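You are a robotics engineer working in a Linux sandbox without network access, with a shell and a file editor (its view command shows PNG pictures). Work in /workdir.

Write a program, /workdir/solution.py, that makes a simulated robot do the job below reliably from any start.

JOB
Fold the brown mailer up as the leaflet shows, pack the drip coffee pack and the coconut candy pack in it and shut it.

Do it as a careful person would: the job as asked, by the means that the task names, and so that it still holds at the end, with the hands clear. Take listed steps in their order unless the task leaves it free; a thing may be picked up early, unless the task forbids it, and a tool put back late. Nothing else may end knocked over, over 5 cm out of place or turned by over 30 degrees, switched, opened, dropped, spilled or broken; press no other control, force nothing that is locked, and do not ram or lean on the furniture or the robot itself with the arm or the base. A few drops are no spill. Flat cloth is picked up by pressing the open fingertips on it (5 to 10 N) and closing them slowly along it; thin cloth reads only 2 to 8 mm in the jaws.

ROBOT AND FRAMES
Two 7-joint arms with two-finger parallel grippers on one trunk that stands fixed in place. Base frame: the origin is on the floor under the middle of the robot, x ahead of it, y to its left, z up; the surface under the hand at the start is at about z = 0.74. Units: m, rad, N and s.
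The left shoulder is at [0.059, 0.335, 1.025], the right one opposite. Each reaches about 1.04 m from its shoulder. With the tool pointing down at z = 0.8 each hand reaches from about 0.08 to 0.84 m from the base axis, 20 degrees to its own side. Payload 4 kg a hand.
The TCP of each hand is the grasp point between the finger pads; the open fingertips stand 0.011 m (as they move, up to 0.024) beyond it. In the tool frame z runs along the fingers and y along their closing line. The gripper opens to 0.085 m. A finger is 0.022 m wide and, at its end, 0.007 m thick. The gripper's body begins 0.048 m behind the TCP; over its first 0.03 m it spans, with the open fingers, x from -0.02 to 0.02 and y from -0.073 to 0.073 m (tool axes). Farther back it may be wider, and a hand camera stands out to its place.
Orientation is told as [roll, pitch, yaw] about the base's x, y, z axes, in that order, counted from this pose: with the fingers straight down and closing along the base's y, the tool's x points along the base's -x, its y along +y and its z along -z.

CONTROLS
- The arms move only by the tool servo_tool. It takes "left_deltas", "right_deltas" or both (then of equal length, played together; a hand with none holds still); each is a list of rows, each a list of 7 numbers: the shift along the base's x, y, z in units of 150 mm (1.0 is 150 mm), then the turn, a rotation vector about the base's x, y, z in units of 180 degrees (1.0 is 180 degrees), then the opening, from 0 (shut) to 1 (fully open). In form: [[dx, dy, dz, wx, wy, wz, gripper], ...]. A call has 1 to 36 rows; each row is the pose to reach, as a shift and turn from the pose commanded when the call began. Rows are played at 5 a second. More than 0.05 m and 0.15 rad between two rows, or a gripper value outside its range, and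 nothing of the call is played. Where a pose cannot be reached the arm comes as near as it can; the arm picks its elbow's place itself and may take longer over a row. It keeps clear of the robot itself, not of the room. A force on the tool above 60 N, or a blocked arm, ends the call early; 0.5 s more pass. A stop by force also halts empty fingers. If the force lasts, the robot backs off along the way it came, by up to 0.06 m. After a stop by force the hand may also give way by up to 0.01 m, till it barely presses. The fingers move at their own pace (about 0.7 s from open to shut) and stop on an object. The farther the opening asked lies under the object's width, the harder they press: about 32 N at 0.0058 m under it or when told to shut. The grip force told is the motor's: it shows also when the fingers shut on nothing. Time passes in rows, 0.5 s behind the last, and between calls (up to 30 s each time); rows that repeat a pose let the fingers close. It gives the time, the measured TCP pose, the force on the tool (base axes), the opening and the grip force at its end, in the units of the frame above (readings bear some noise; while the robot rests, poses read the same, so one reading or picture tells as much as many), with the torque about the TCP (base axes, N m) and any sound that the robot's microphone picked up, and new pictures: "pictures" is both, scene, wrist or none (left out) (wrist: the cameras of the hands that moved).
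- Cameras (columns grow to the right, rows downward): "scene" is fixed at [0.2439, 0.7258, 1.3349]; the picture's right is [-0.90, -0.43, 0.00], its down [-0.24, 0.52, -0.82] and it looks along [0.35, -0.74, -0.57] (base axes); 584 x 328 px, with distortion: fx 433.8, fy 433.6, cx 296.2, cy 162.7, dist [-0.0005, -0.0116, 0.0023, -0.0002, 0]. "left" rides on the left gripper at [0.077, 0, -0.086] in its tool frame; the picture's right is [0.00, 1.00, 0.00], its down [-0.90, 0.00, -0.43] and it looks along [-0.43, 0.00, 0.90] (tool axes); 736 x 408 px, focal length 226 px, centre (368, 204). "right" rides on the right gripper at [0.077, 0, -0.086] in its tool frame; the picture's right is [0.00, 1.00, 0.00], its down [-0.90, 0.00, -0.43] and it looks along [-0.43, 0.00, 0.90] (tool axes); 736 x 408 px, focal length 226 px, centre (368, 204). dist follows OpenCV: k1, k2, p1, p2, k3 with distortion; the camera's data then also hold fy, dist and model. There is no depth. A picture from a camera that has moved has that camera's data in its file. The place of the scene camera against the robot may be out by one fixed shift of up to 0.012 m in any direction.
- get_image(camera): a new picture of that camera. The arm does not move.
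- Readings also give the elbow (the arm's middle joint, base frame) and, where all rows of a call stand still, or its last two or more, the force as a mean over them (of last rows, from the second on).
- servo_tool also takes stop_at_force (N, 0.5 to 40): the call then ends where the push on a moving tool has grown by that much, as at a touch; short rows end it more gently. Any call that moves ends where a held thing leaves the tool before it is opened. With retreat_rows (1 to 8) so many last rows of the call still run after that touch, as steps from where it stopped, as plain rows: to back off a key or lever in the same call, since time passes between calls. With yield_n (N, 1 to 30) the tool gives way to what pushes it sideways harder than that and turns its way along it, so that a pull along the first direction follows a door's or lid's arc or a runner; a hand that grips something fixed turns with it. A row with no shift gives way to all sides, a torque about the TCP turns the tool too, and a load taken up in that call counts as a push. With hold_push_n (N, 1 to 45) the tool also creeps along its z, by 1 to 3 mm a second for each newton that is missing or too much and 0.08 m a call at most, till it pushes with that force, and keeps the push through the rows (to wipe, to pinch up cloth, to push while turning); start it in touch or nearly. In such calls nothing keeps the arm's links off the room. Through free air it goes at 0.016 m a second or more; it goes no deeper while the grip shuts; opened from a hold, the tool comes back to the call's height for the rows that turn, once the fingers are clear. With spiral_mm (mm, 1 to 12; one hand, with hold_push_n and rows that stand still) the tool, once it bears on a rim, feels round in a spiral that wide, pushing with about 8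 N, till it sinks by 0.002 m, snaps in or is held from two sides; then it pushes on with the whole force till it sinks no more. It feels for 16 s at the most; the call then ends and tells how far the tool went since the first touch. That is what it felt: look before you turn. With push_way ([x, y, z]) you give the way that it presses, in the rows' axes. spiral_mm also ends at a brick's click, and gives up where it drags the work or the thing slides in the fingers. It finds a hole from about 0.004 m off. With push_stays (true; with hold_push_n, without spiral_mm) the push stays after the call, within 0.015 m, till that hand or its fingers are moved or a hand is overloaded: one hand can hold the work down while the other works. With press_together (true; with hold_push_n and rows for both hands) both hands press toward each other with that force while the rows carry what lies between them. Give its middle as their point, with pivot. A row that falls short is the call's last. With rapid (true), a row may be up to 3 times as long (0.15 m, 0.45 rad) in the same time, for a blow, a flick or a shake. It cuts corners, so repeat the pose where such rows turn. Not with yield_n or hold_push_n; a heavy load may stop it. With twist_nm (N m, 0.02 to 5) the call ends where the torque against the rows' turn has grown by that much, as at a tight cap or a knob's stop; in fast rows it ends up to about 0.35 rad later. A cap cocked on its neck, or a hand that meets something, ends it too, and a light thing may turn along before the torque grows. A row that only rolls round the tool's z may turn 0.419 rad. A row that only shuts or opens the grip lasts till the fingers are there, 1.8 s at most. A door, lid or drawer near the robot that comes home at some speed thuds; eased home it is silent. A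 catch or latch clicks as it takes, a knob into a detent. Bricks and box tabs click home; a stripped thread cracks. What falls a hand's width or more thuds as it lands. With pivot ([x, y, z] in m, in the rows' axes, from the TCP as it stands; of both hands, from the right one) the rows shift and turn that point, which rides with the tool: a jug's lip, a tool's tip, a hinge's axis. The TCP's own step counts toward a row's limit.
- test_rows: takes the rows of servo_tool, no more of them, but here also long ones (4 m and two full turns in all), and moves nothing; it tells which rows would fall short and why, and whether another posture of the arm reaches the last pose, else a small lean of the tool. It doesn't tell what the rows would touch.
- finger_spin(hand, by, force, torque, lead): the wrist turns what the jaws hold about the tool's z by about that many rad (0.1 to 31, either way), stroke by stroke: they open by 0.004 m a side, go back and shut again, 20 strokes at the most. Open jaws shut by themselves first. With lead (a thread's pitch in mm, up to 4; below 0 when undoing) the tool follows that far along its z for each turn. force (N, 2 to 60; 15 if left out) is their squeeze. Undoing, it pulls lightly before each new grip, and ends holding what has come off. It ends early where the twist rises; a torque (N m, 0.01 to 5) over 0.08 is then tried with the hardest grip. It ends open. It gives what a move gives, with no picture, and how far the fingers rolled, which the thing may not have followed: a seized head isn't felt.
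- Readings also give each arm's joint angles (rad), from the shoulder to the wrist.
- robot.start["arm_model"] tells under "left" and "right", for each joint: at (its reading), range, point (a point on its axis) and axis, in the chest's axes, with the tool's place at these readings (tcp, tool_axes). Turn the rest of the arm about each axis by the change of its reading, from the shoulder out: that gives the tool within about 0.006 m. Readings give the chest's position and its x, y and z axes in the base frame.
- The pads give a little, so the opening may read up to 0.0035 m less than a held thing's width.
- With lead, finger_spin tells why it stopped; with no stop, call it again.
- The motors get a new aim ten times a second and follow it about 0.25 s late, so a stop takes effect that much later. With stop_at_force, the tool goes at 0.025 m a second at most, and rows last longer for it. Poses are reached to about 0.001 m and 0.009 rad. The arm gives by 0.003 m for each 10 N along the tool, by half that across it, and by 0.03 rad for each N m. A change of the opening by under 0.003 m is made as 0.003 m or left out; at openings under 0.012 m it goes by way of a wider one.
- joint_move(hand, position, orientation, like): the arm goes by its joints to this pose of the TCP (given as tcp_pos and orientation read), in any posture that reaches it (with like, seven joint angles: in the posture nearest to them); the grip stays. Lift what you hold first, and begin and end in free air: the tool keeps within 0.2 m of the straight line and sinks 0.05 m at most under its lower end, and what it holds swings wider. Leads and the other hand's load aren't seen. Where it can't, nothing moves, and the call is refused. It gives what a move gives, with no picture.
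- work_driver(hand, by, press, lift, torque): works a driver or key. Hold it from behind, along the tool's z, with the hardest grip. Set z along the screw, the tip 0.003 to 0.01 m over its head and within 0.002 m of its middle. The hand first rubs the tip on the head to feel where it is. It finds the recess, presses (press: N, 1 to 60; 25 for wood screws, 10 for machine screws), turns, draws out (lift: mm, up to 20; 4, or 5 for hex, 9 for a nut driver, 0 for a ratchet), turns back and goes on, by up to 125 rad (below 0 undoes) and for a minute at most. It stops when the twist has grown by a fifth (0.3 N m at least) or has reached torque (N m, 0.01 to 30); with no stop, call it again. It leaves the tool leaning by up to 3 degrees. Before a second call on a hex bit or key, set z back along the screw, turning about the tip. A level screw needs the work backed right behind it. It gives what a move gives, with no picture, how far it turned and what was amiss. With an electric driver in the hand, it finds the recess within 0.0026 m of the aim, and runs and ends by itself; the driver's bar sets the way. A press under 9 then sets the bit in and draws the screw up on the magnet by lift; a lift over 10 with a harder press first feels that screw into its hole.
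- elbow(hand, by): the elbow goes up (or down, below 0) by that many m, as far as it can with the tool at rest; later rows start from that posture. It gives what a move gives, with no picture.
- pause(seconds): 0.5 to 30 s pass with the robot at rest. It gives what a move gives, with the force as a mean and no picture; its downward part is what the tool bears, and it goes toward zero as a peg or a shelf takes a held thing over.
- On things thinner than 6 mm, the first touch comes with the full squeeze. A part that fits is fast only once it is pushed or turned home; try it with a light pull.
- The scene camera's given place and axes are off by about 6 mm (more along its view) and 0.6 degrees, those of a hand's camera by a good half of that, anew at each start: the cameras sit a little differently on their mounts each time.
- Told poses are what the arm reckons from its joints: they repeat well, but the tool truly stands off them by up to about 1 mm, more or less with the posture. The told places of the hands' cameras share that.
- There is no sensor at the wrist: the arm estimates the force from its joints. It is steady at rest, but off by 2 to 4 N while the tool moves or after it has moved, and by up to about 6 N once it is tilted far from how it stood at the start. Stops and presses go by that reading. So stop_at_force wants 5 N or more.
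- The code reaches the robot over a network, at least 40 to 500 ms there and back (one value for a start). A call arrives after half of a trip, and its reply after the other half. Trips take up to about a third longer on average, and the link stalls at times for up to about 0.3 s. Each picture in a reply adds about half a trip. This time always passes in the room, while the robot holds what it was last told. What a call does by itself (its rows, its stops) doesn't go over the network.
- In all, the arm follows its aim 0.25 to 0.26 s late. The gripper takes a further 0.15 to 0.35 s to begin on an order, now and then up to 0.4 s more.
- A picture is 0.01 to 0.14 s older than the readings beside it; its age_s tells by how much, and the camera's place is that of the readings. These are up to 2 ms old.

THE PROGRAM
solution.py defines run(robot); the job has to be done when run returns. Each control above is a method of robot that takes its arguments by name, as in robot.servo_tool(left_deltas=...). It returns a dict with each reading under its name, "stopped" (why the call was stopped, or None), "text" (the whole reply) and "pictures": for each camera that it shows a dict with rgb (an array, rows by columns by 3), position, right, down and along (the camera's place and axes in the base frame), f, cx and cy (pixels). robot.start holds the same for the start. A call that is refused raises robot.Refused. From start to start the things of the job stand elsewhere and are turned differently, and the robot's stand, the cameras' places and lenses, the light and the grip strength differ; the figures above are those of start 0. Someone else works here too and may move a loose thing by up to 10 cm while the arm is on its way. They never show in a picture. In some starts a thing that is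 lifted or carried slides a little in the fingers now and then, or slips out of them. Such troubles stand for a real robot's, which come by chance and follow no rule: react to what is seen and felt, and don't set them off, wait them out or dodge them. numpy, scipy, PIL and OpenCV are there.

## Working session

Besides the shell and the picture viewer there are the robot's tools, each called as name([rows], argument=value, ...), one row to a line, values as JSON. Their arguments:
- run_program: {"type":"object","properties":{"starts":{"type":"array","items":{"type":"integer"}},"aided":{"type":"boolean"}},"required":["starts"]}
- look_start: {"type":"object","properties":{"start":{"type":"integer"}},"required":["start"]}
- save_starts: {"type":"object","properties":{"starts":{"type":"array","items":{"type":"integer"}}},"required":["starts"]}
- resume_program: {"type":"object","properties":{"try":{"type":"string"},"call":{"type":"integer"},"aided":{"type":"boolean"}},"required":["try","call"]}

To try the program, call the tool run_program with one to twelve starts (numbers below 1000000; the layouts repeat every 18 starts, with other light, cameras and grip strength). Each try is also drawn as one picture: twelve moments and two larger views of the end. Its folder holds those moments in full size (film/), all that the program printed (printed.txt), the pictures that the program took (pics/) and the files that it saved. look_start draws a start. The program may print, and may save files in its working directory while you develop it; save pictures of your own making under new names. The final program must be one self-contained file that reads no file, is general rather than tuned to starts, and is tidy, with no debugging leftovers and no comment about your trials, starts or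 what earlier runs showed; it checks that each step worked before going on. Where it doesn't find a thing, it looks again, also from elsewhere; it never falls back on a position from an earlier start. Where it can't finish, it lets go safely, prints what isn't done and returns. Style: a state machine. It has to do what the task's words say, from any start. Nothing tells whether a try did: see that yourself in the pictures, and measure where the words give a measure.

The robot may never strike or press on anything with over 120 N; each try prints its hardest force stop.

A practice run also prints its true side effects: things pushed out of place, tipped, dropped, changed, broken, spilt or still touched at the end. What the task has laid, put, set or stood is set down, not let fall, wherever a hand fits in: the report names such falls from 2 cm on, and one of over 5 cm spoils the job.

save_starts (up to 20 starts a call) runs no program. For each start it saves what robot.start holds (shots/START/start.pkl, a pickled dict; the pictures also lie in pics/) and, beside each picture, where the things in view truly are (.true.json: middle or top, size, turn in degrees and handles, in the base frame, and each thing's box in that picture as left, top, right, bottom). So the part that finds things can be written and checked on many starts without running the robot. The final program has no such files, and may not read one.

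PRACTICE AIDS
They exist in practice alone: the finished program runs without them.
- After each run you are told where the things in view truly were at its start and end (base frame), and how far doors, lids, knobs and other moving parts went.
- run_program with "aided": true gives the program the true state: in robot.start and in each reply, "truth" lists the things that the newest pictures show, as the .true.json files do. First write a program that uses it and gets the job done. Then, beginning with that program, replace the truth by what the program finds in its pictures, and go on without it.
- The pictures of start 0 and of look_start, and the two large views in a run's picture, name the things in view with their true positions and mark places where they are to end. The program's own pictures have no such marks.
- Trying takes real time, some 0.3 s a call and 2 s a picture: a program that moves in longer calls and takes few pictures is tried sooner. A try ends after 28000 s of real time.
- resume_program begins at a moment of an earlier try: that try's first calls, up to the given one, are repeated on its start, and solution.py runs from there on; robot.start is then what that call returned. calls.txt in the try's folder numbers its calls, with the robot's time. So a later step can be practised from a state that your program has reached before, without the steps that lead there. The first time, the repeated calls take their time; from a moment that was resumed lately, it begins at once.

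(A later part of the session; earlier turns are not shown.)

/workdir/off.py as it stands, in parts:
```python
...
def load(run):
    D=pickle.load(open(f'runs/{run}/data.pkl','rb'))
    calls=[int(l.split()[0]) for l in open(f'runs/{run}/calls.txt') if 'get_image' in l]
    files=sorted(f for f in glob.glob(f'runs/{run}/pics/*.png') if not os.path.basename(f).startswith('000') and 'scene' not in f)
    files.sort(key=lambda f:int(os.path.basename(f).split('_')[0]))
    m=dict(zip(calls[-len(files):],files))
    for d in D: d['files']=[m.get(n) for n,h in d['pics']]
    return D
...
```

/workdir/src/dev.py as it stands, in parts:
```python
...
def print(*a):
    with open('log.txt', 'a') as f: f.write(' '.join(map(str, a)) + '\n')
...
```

View /workdir/v/m071a.png

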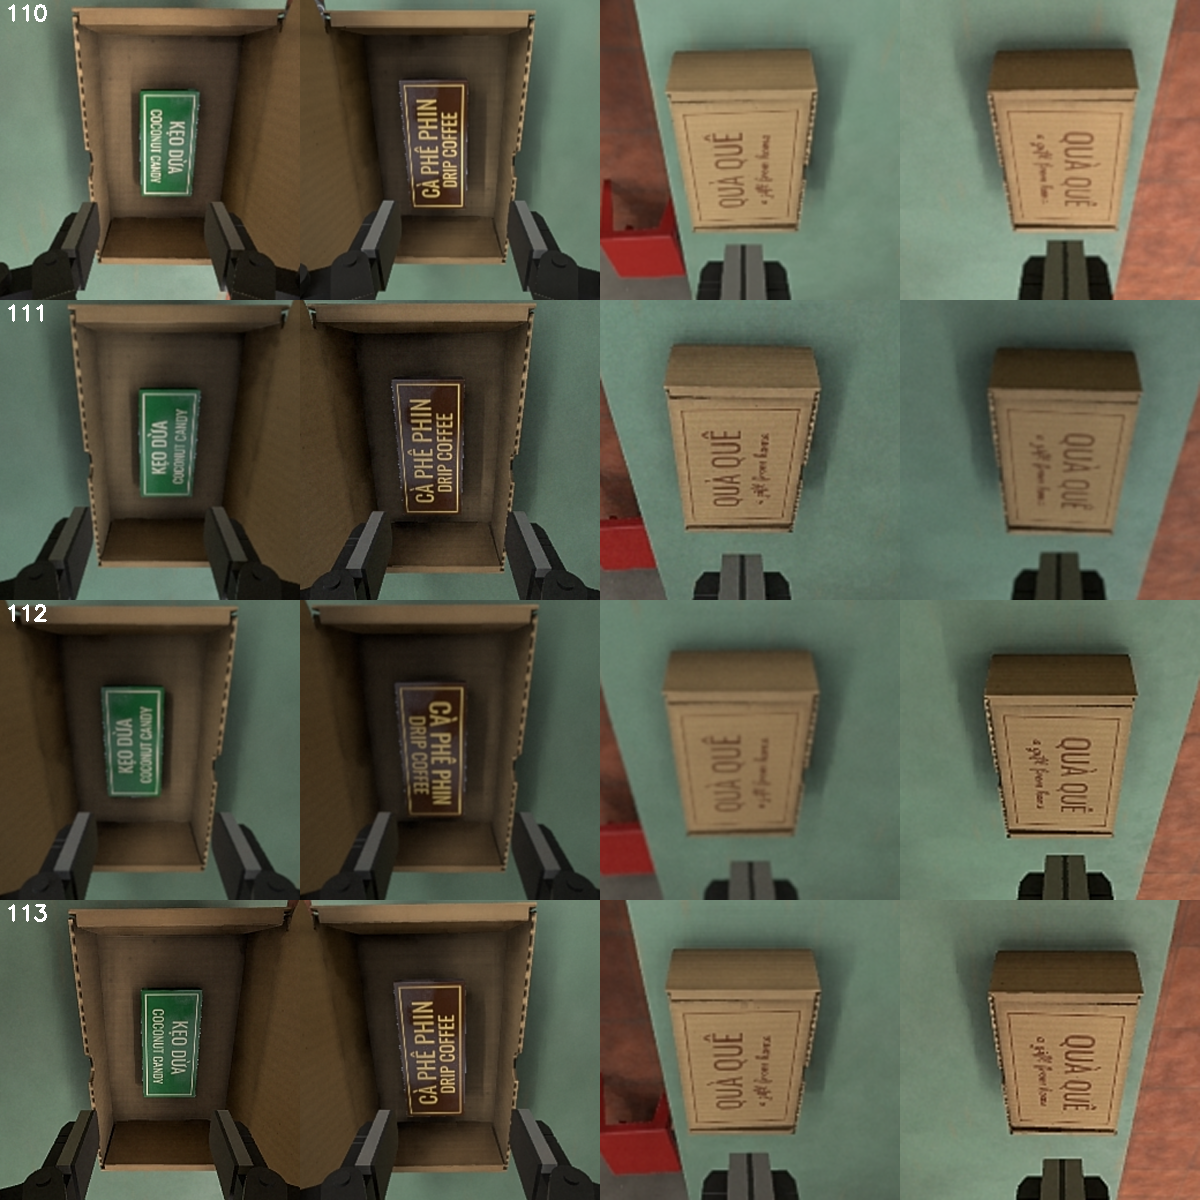

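View /workdir/v/m071b.png

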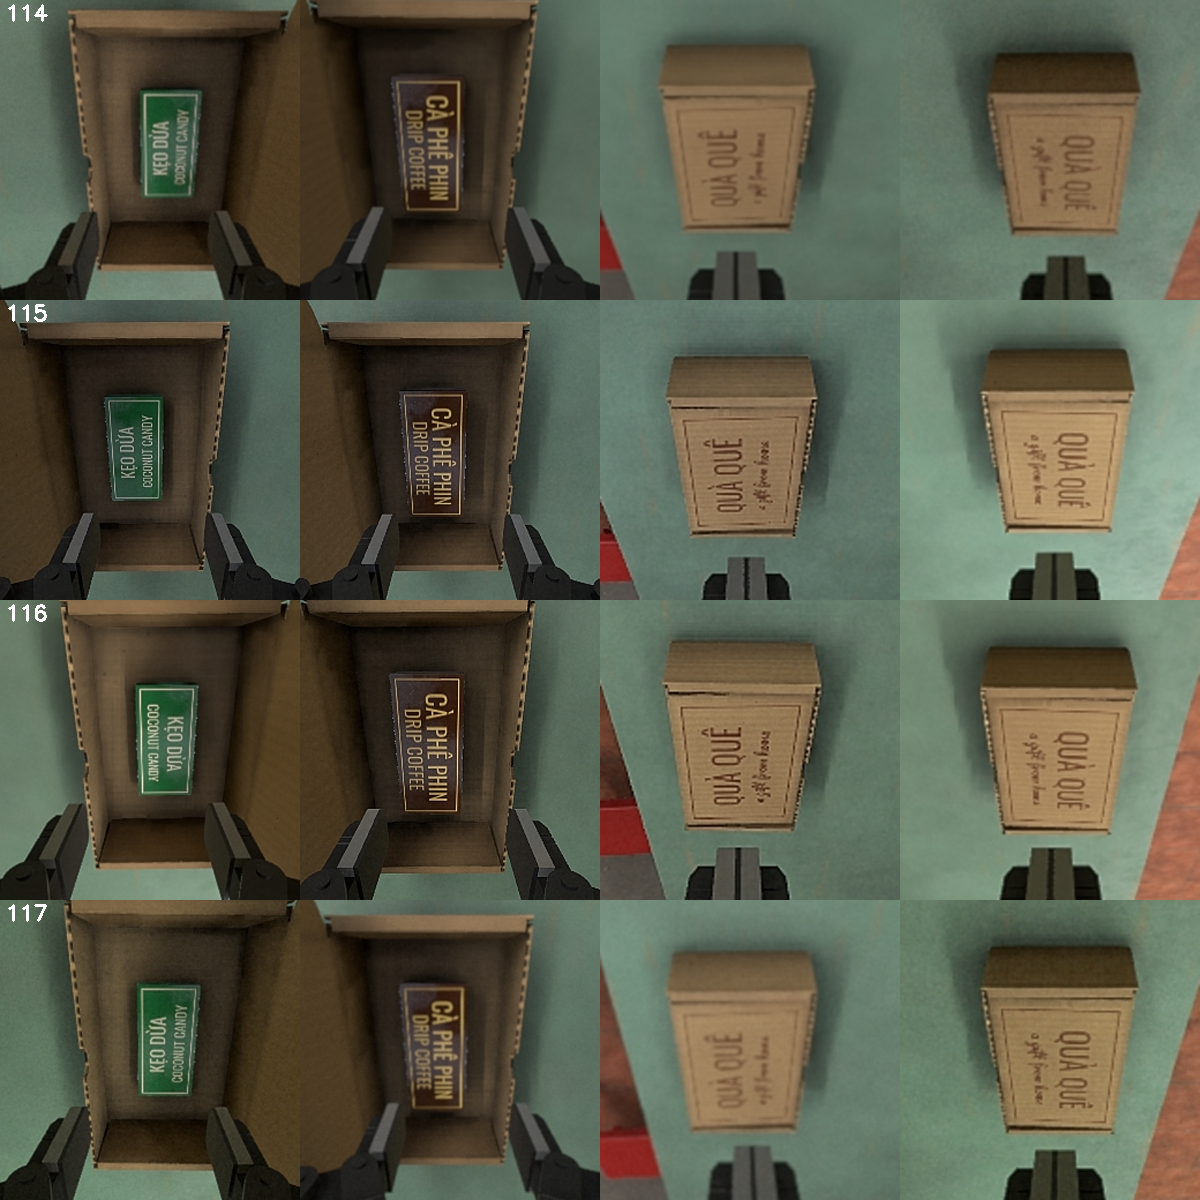

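```bash
cd /workdir; head -5 runs/071_start115/calls.txt | cut -c1-300; for s in 070_start101 070_start102 070_start105 070_start107 071_start112 071_start114 071_start115; do echo == $s; grep -n -i -E "left the tool|thud|slid|slip" runs/$s/calls.txt | cut -c1-300; done; sed -n 262,335p runs/071_start115/calls.txt | cut -c1-160
```

```text
1 0.2 s get_image
2 0.5 s get_image
3 5.2 s servo_tool
4 9.7 s servo_tool
5 9.9 s get_image
== 070_start101
== 070_start102
== 070_start105
== 070_start107
== 071_start112
== 071_start114
== 071_start115
262 713.6 s servo_tool
263 716.0 s servo_tool
264 717.6 s servo_tool
265 717.9 s get_image
266 718.4 s get_image
267 721.2 s servo_tool
268 721.4 s get_image
269 723.9 s servo_tool
270 726.5 s servo_tool
271 726.8 s get_image
272 729.3 s servo_tool
273 733.7 s servo_tool
274 734.0 s get_image
275 735.5 s servo_tool
276 737.7 s servo_tool
277 740.3 s servo_tool
278 742.5 s servo_tool
279 747.7 s servo_tool
280 750.7 s servo_tool
281 753.4 s servo_tool
282 753.6 s get_image
283 754.0 s get_image
284 757.0 s servo_tool
285 757.3 s get_image
286 760.5 s servo_tool
287 765.7 s servo_tool
288 766.0 s get_image
289 769.1 s servo_tool
290 769.3 s get_image
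291 770.6 s servo_tool
292 773.0 s servo_tool
293 775.1 s servo_tool
294 779.2 s servo_tool
295 779.4 s get_image
296 782.8 s servo_tool
297 785.6 s servo_tool
298 788.8 s servo_tool
299 792.2 s servo_tool
300 795.3 s servo_tool
301 797.6 s servo_tool
302 797.9 s get_image
303 798.3 s get_image
304 801.8 s servo_tool
305 802.1 s get_image
306 805.5 s servo_tool
307 809.0 s servo_tool
308 809.3 s get_image
309 812.6 s servo_tool
310 815.0 s servo_tool
311 815.3 s get_image
312 817.1 s servo_tool
313 825.2 s servo_tool
314 829.2 s servo_tool
315 832.4 s servo_tool
316 838.0 s servo_tool
317 842.8 s servo_tool
318 845.1 s servo_tool
319 846.9 s servo_tool
320 848.7 s servo_tool
321 856.0 s servo_tool
322 861.7 s pause
323 866.7 s servo_tool
324 868.4 s servo_tool
325 873.0 s servo_tool
326 879.0 s servo_tool
327 879.3 s get_image
328 879.8 s get_image
329 883.9 s servo_tool
330 884.2 s get_image
331 887.6 s servo_tool
332 889.4 s servo_tool
333 889.7 s get_image
334 891.5 s servo_tool
335 898.7 s servo_tool
```

```bash
cd /workdir && grep -n -E "def (pick|take|grip|fetch|park|lay|carry)[a-z_]*|met something|isn't between|slipped out" solution.py; grep -n -i -E "start [0-9]|run [0-9]|trial|debug|TODO|open\(|pickle|truth" solution.py | head
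```

```text
239:                        raise Trouble(f"the {pack.name} slipped out of the fingers")
256:            raise Trouble(f"the {hand.name} hand met something on its way")
614:    def take(change):
692:    def take(self, *hands):
854:def pick_up(arms, sight, pack):
881:def take_hold(arms, hand, pack, grip):
892:        raise Trouble(f"the {pack.name} isn't between the fingers")
979:def lay_again(arms, hand, pack, box, base):
1155:def carry_by_front_wall(arms, sight, goal):
1372:    def grip(angle, opening):
```

```bash
cd /workdir && sed -n 850,900p solution.py; for s in 070_start101 070_start105 071_start114 071_start115; do echo == $s; python3 - <<E
import json,glob
js=sorted(glob.glob('runs/$s/pics/*.json'))
out=[]
for j in js:
    n=int(j.split('/')[-1][:3])
    lo,hi={'070_start101':(8,70),'070_start105':(230,330),'071_start114':(8,80),'071_start115':(240,355)}['$s']
    if lo<=n<=hi:
        p=json.load(open(j))['position']; out.append(f"{j.split('/')[-1][:-5]}({p[0]:.2f},{p[1]:.2f},{p[2]:.2f})")
print(' '.join(out))
E
done
```

```text
    arms.go(hand, hand.pose.moved(0.06 * UP))
    pack.move_to(Frame(*(pack.frame.origin + 0.07 * home)[:2], pack.state["heading"]))


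def pick_up(arms, sight, pack):
    """Take a pack from the table, after a close look. Returns the hand."""
    for _ in range(5):
        hand, seen = arms.on(pack.state["y"]), pack.frame
        grip = over_pack(hand, pack)
        hover = grip.moved(-0.1 * grip.axes[:, 2])
        arms.go(hand, high_over(hand, hover), hover)
        close = sight.spot_pack(pack, sight.take(hand), around(seen.origin, 0.16))
        if not close:
            arms.go(hand, high_over(hand, hover))
            sight.find_pack(pack)
        if np.linalg.norm(pack.frame.origin - seen.origin) > 0.02:
            continue
        if not close:
            arms.go(hand, high_over(hand, hover), hover)
        # Far out the hand must lean, which may raise one finger over the pack.
        grip = over_pack(hand, pack)
        if abs(grip.axes[2, 1]) < sin(5) and -grip.axes[2, 2] > cos(18):
            break
        draw_near(arms, hand, pack)
    else:
        raise Trouble(f"the {pack.name} doesn't stay where it can be taken")
    arms.go(hand, grip.moved(0.035 * UP))
    take_hold(arms, hand, pack, grip)
    return hand


def take_hold(arms, hand, pack, grip):
    """Come down to grip and close just enough to hold the pack."""
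    arms.creep(hand, grip)
    arms.go(hand, *[grip.opened(pack.width - 0.005)] * 6, loaded=True)
    check_grip(hand, pack)
    pack.laid = False


def check_grip(hand, pack):
    hand.carries = pack if hand.squeeze > 4 and hand.measured.opening < pack.width + 0.004 else None
    if not hand.carries:
        raise Trouble(f"the {pack.name} isn't between the fingers")


def put_down(arms, hand, lift):
    """Lower the pack till it rests and draw the fingers up. They open barely, or they would wedge in the box."""
    pack = hand.carries
    check_grip(hand, pack)
    if not arms.feel(hand, -UP, 0.035):
        raise Trouble(f"nothing to set the {pack.name} on")
== 070_start101
008_left(0.56,0.31,1.10) 009_right(0.56,-0.31,1.10) 012_left(0.75,0.29,0.95) 018_left(0.63,0.32,1.10) 019_right(0.63,-0.29,1.10) 022_left(0.75,0.29,0.95) 026_left(0.56,0.17,1.15) 027_right(0.56,-0.17,1.15) 030_left(0.56,0.31,1.10) 031_right(0.56,-0.31,1.10) 034_left(0.70,0.32,0.95) 046_left(0.56,0.17,1.15) 047_right(0.56,-0.17,1.15) 050_left(0.56,0.31,1.10) 051_right(0.56,-0.31,1.10) 053_left(0.48,0.17,0.93) 054_right(0.66,-0.23,0.93) 064_left(0.54,0.39,1.10) 065_right(0.54,-0.22,1.10) 068_right(0.55,-0.20,0.84)
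== 070_start105
258_left(0.48,0.31,1.10) 259_right(0.48,-0.31,1.10) 261_right(0.51,-0.08,0.98) 264_right(0.77,-0.14,0.95) 270_left(0.48,0.31,1.10) 277_left(0.48,0.31,1.10) 278_right(0.48,-0.30,1.10) 280_right(0.52,-0.08,0.98) 283_left(0.52,0.08,0.98) 287_left(0.75,0.50,0.95) 294_left(0.48,0.31,1.10) 295_right(0.48,-0.30,1.10) 297_left(0.52,0.08,0.98) 300_left(0.75,0.50,0.95) 302_left(0.79,0.51,0.96) 310_left(0.77,0.51,0.95) 315_right(0.48,-0.30,1.10) 323_left(0.48,0.31,1.10) 324_right(0.48,-0.30,1.10) 326_left(0.52,0.08,0.98) 329_right(0.56,-0.10,0.91)
== 071_start114
008_left(0.56,0.31,1.10) 009_right(0.56,-0.31,1.10) 012_right(0.72,-0.13,0.95) 020_left(0.56,0.30,1.10) 021_right(0.56,-0.31,1.10) 024_right(0.72,-0.13,0.95) 026_right(0.71,-0.17,0.95) 038_left(0.56,0.17,1.15) 039_right(0.56,-0.17,1.15) 042_left(0.56,0.31,1.10) 043_right(0.56,-0.31,1.10) 045_left(0.70,0.36,0.95) 057_left(0.56,0.17,1.15) 058_right(0.56,-0.17,1.15) 061_left(0.56,0.31,1.10) 062_right(0.56,-0.31,1.10) 064_left(0.68,0.17,0.93) 065_right(0.39,-0.16,0.93) 075_left(0.55,0.39,1.10) 076_right(0.55,-0.22,1.10) 079_left(0.63,0.25,0.93) 080_right(0.47,-0.16,0.93)
== 071_start115
240_right(0.48,-0.26,1.10) 242_right(0.52,-0.18,0.93) 246_left(0.48,0.35,1.10) 275_left(0.48,0.30,1.10) 276_right(0.48,-0.31,1.10) 279_right(0.52,-0.08,0.98) 282_right(0.70,-0.28,0.95) 287_left(0.49,0.30,1.10) 288_right(0.49,-0.31,1.10) 290_right(0.52,-0.08,0.98) 294_right(0.70,-0.28,0.95) 296_right(0.65,-0.27,0.95) 301_left(0.49,0.30,1.10) 308_left(0.49,0.30,1.10) 309_right(0.49,-0.31,1.10) 312_right(0.52,-0.08,0.98) 315_left(0.52,0.07,0.98) 318_left(0.81,0.32,0.95) 326_left(0.49,0.30,1.10) 327_right(0.49,-0.31,1.10) 329_left(0.52,0.07,0.98) 333_left(0.81,0.32,0.95) 335_left(0.79,0.32,0.95) 340_right(0.49,-0.31,1.10) 347_left(0.49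,0.30,1.10) 348_right(0.49,-0.31,1.10) 351_left(0.52,0.07,0.98) 354_right(0.56,-0.10,0.91)
```

```bash
cd /workdir && python3 - <<'E'
import cv2,numpy as np
rows=[]
for s,a,b in (('070_start101','012_left','022_left'),('070_start105','287_left','300_left'),('071_start114','012_right','024_right'),('071_start115','282_right','294_right')):
    t=[cv2.resize(cv2.imread(f'runs/{s}/pics/{n}.png'),(589,326)) for n in (a,b)]
    r=np.hstack(t); cv2.putText(r,s[-3:]+' before | after',(5,20),0,.7,(255,255,255),2); rows.append(r)
cv2.imwrite('v/inc.png',np.vstack(rows))
E
```

```text
(no output)
```

View /workdir/v/inc.png

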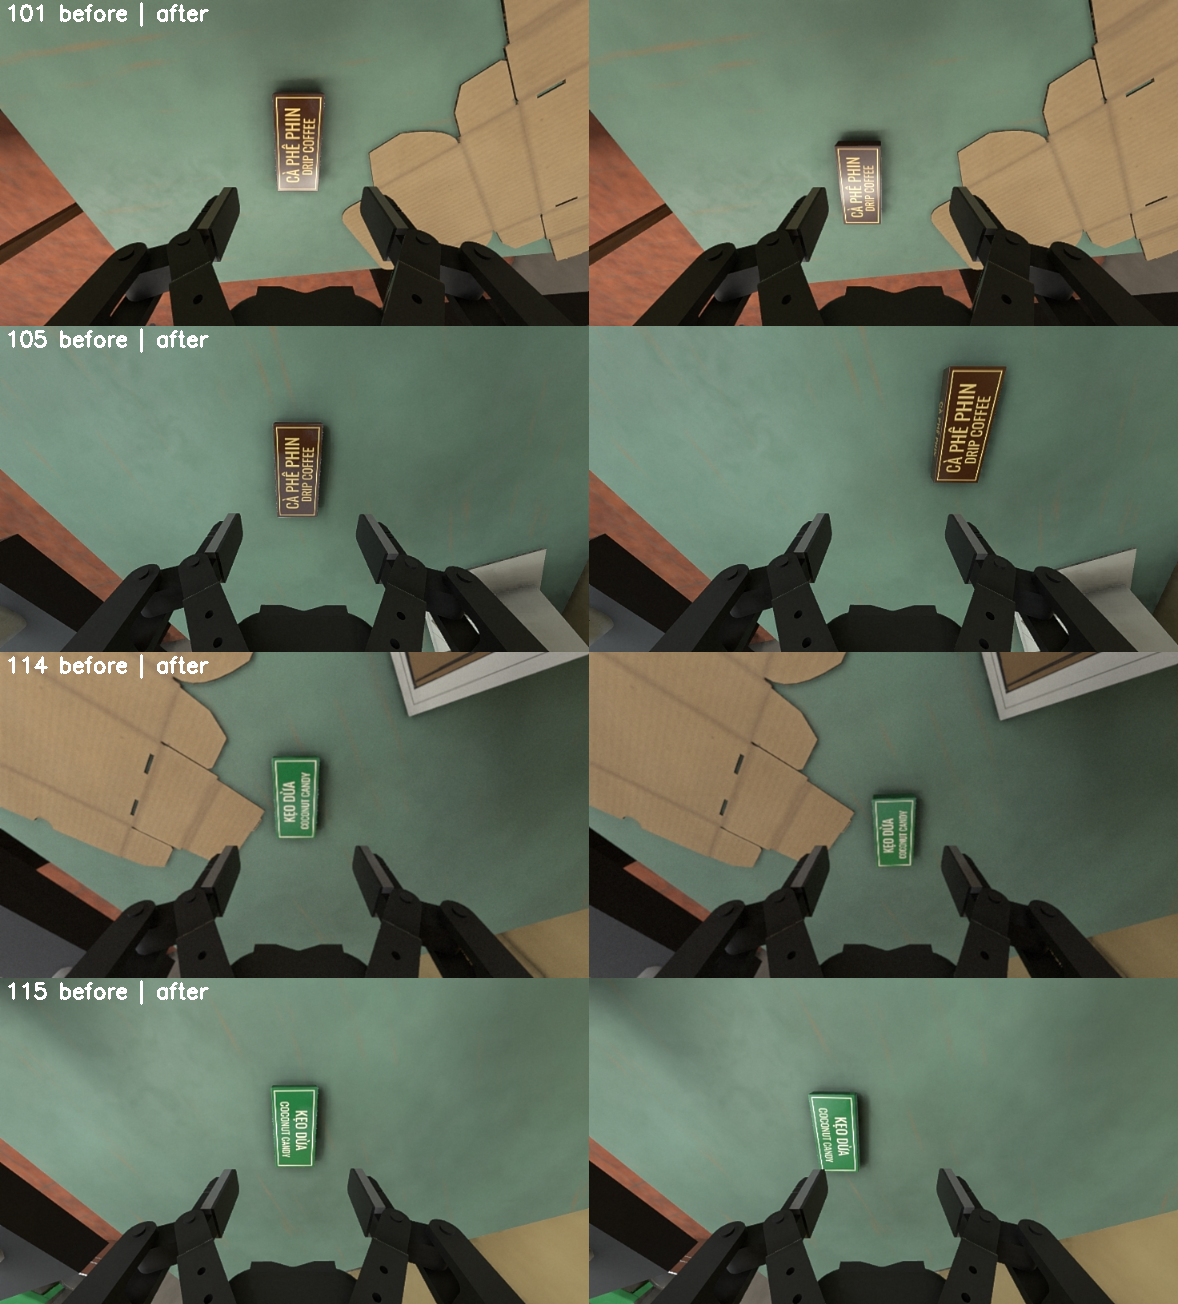

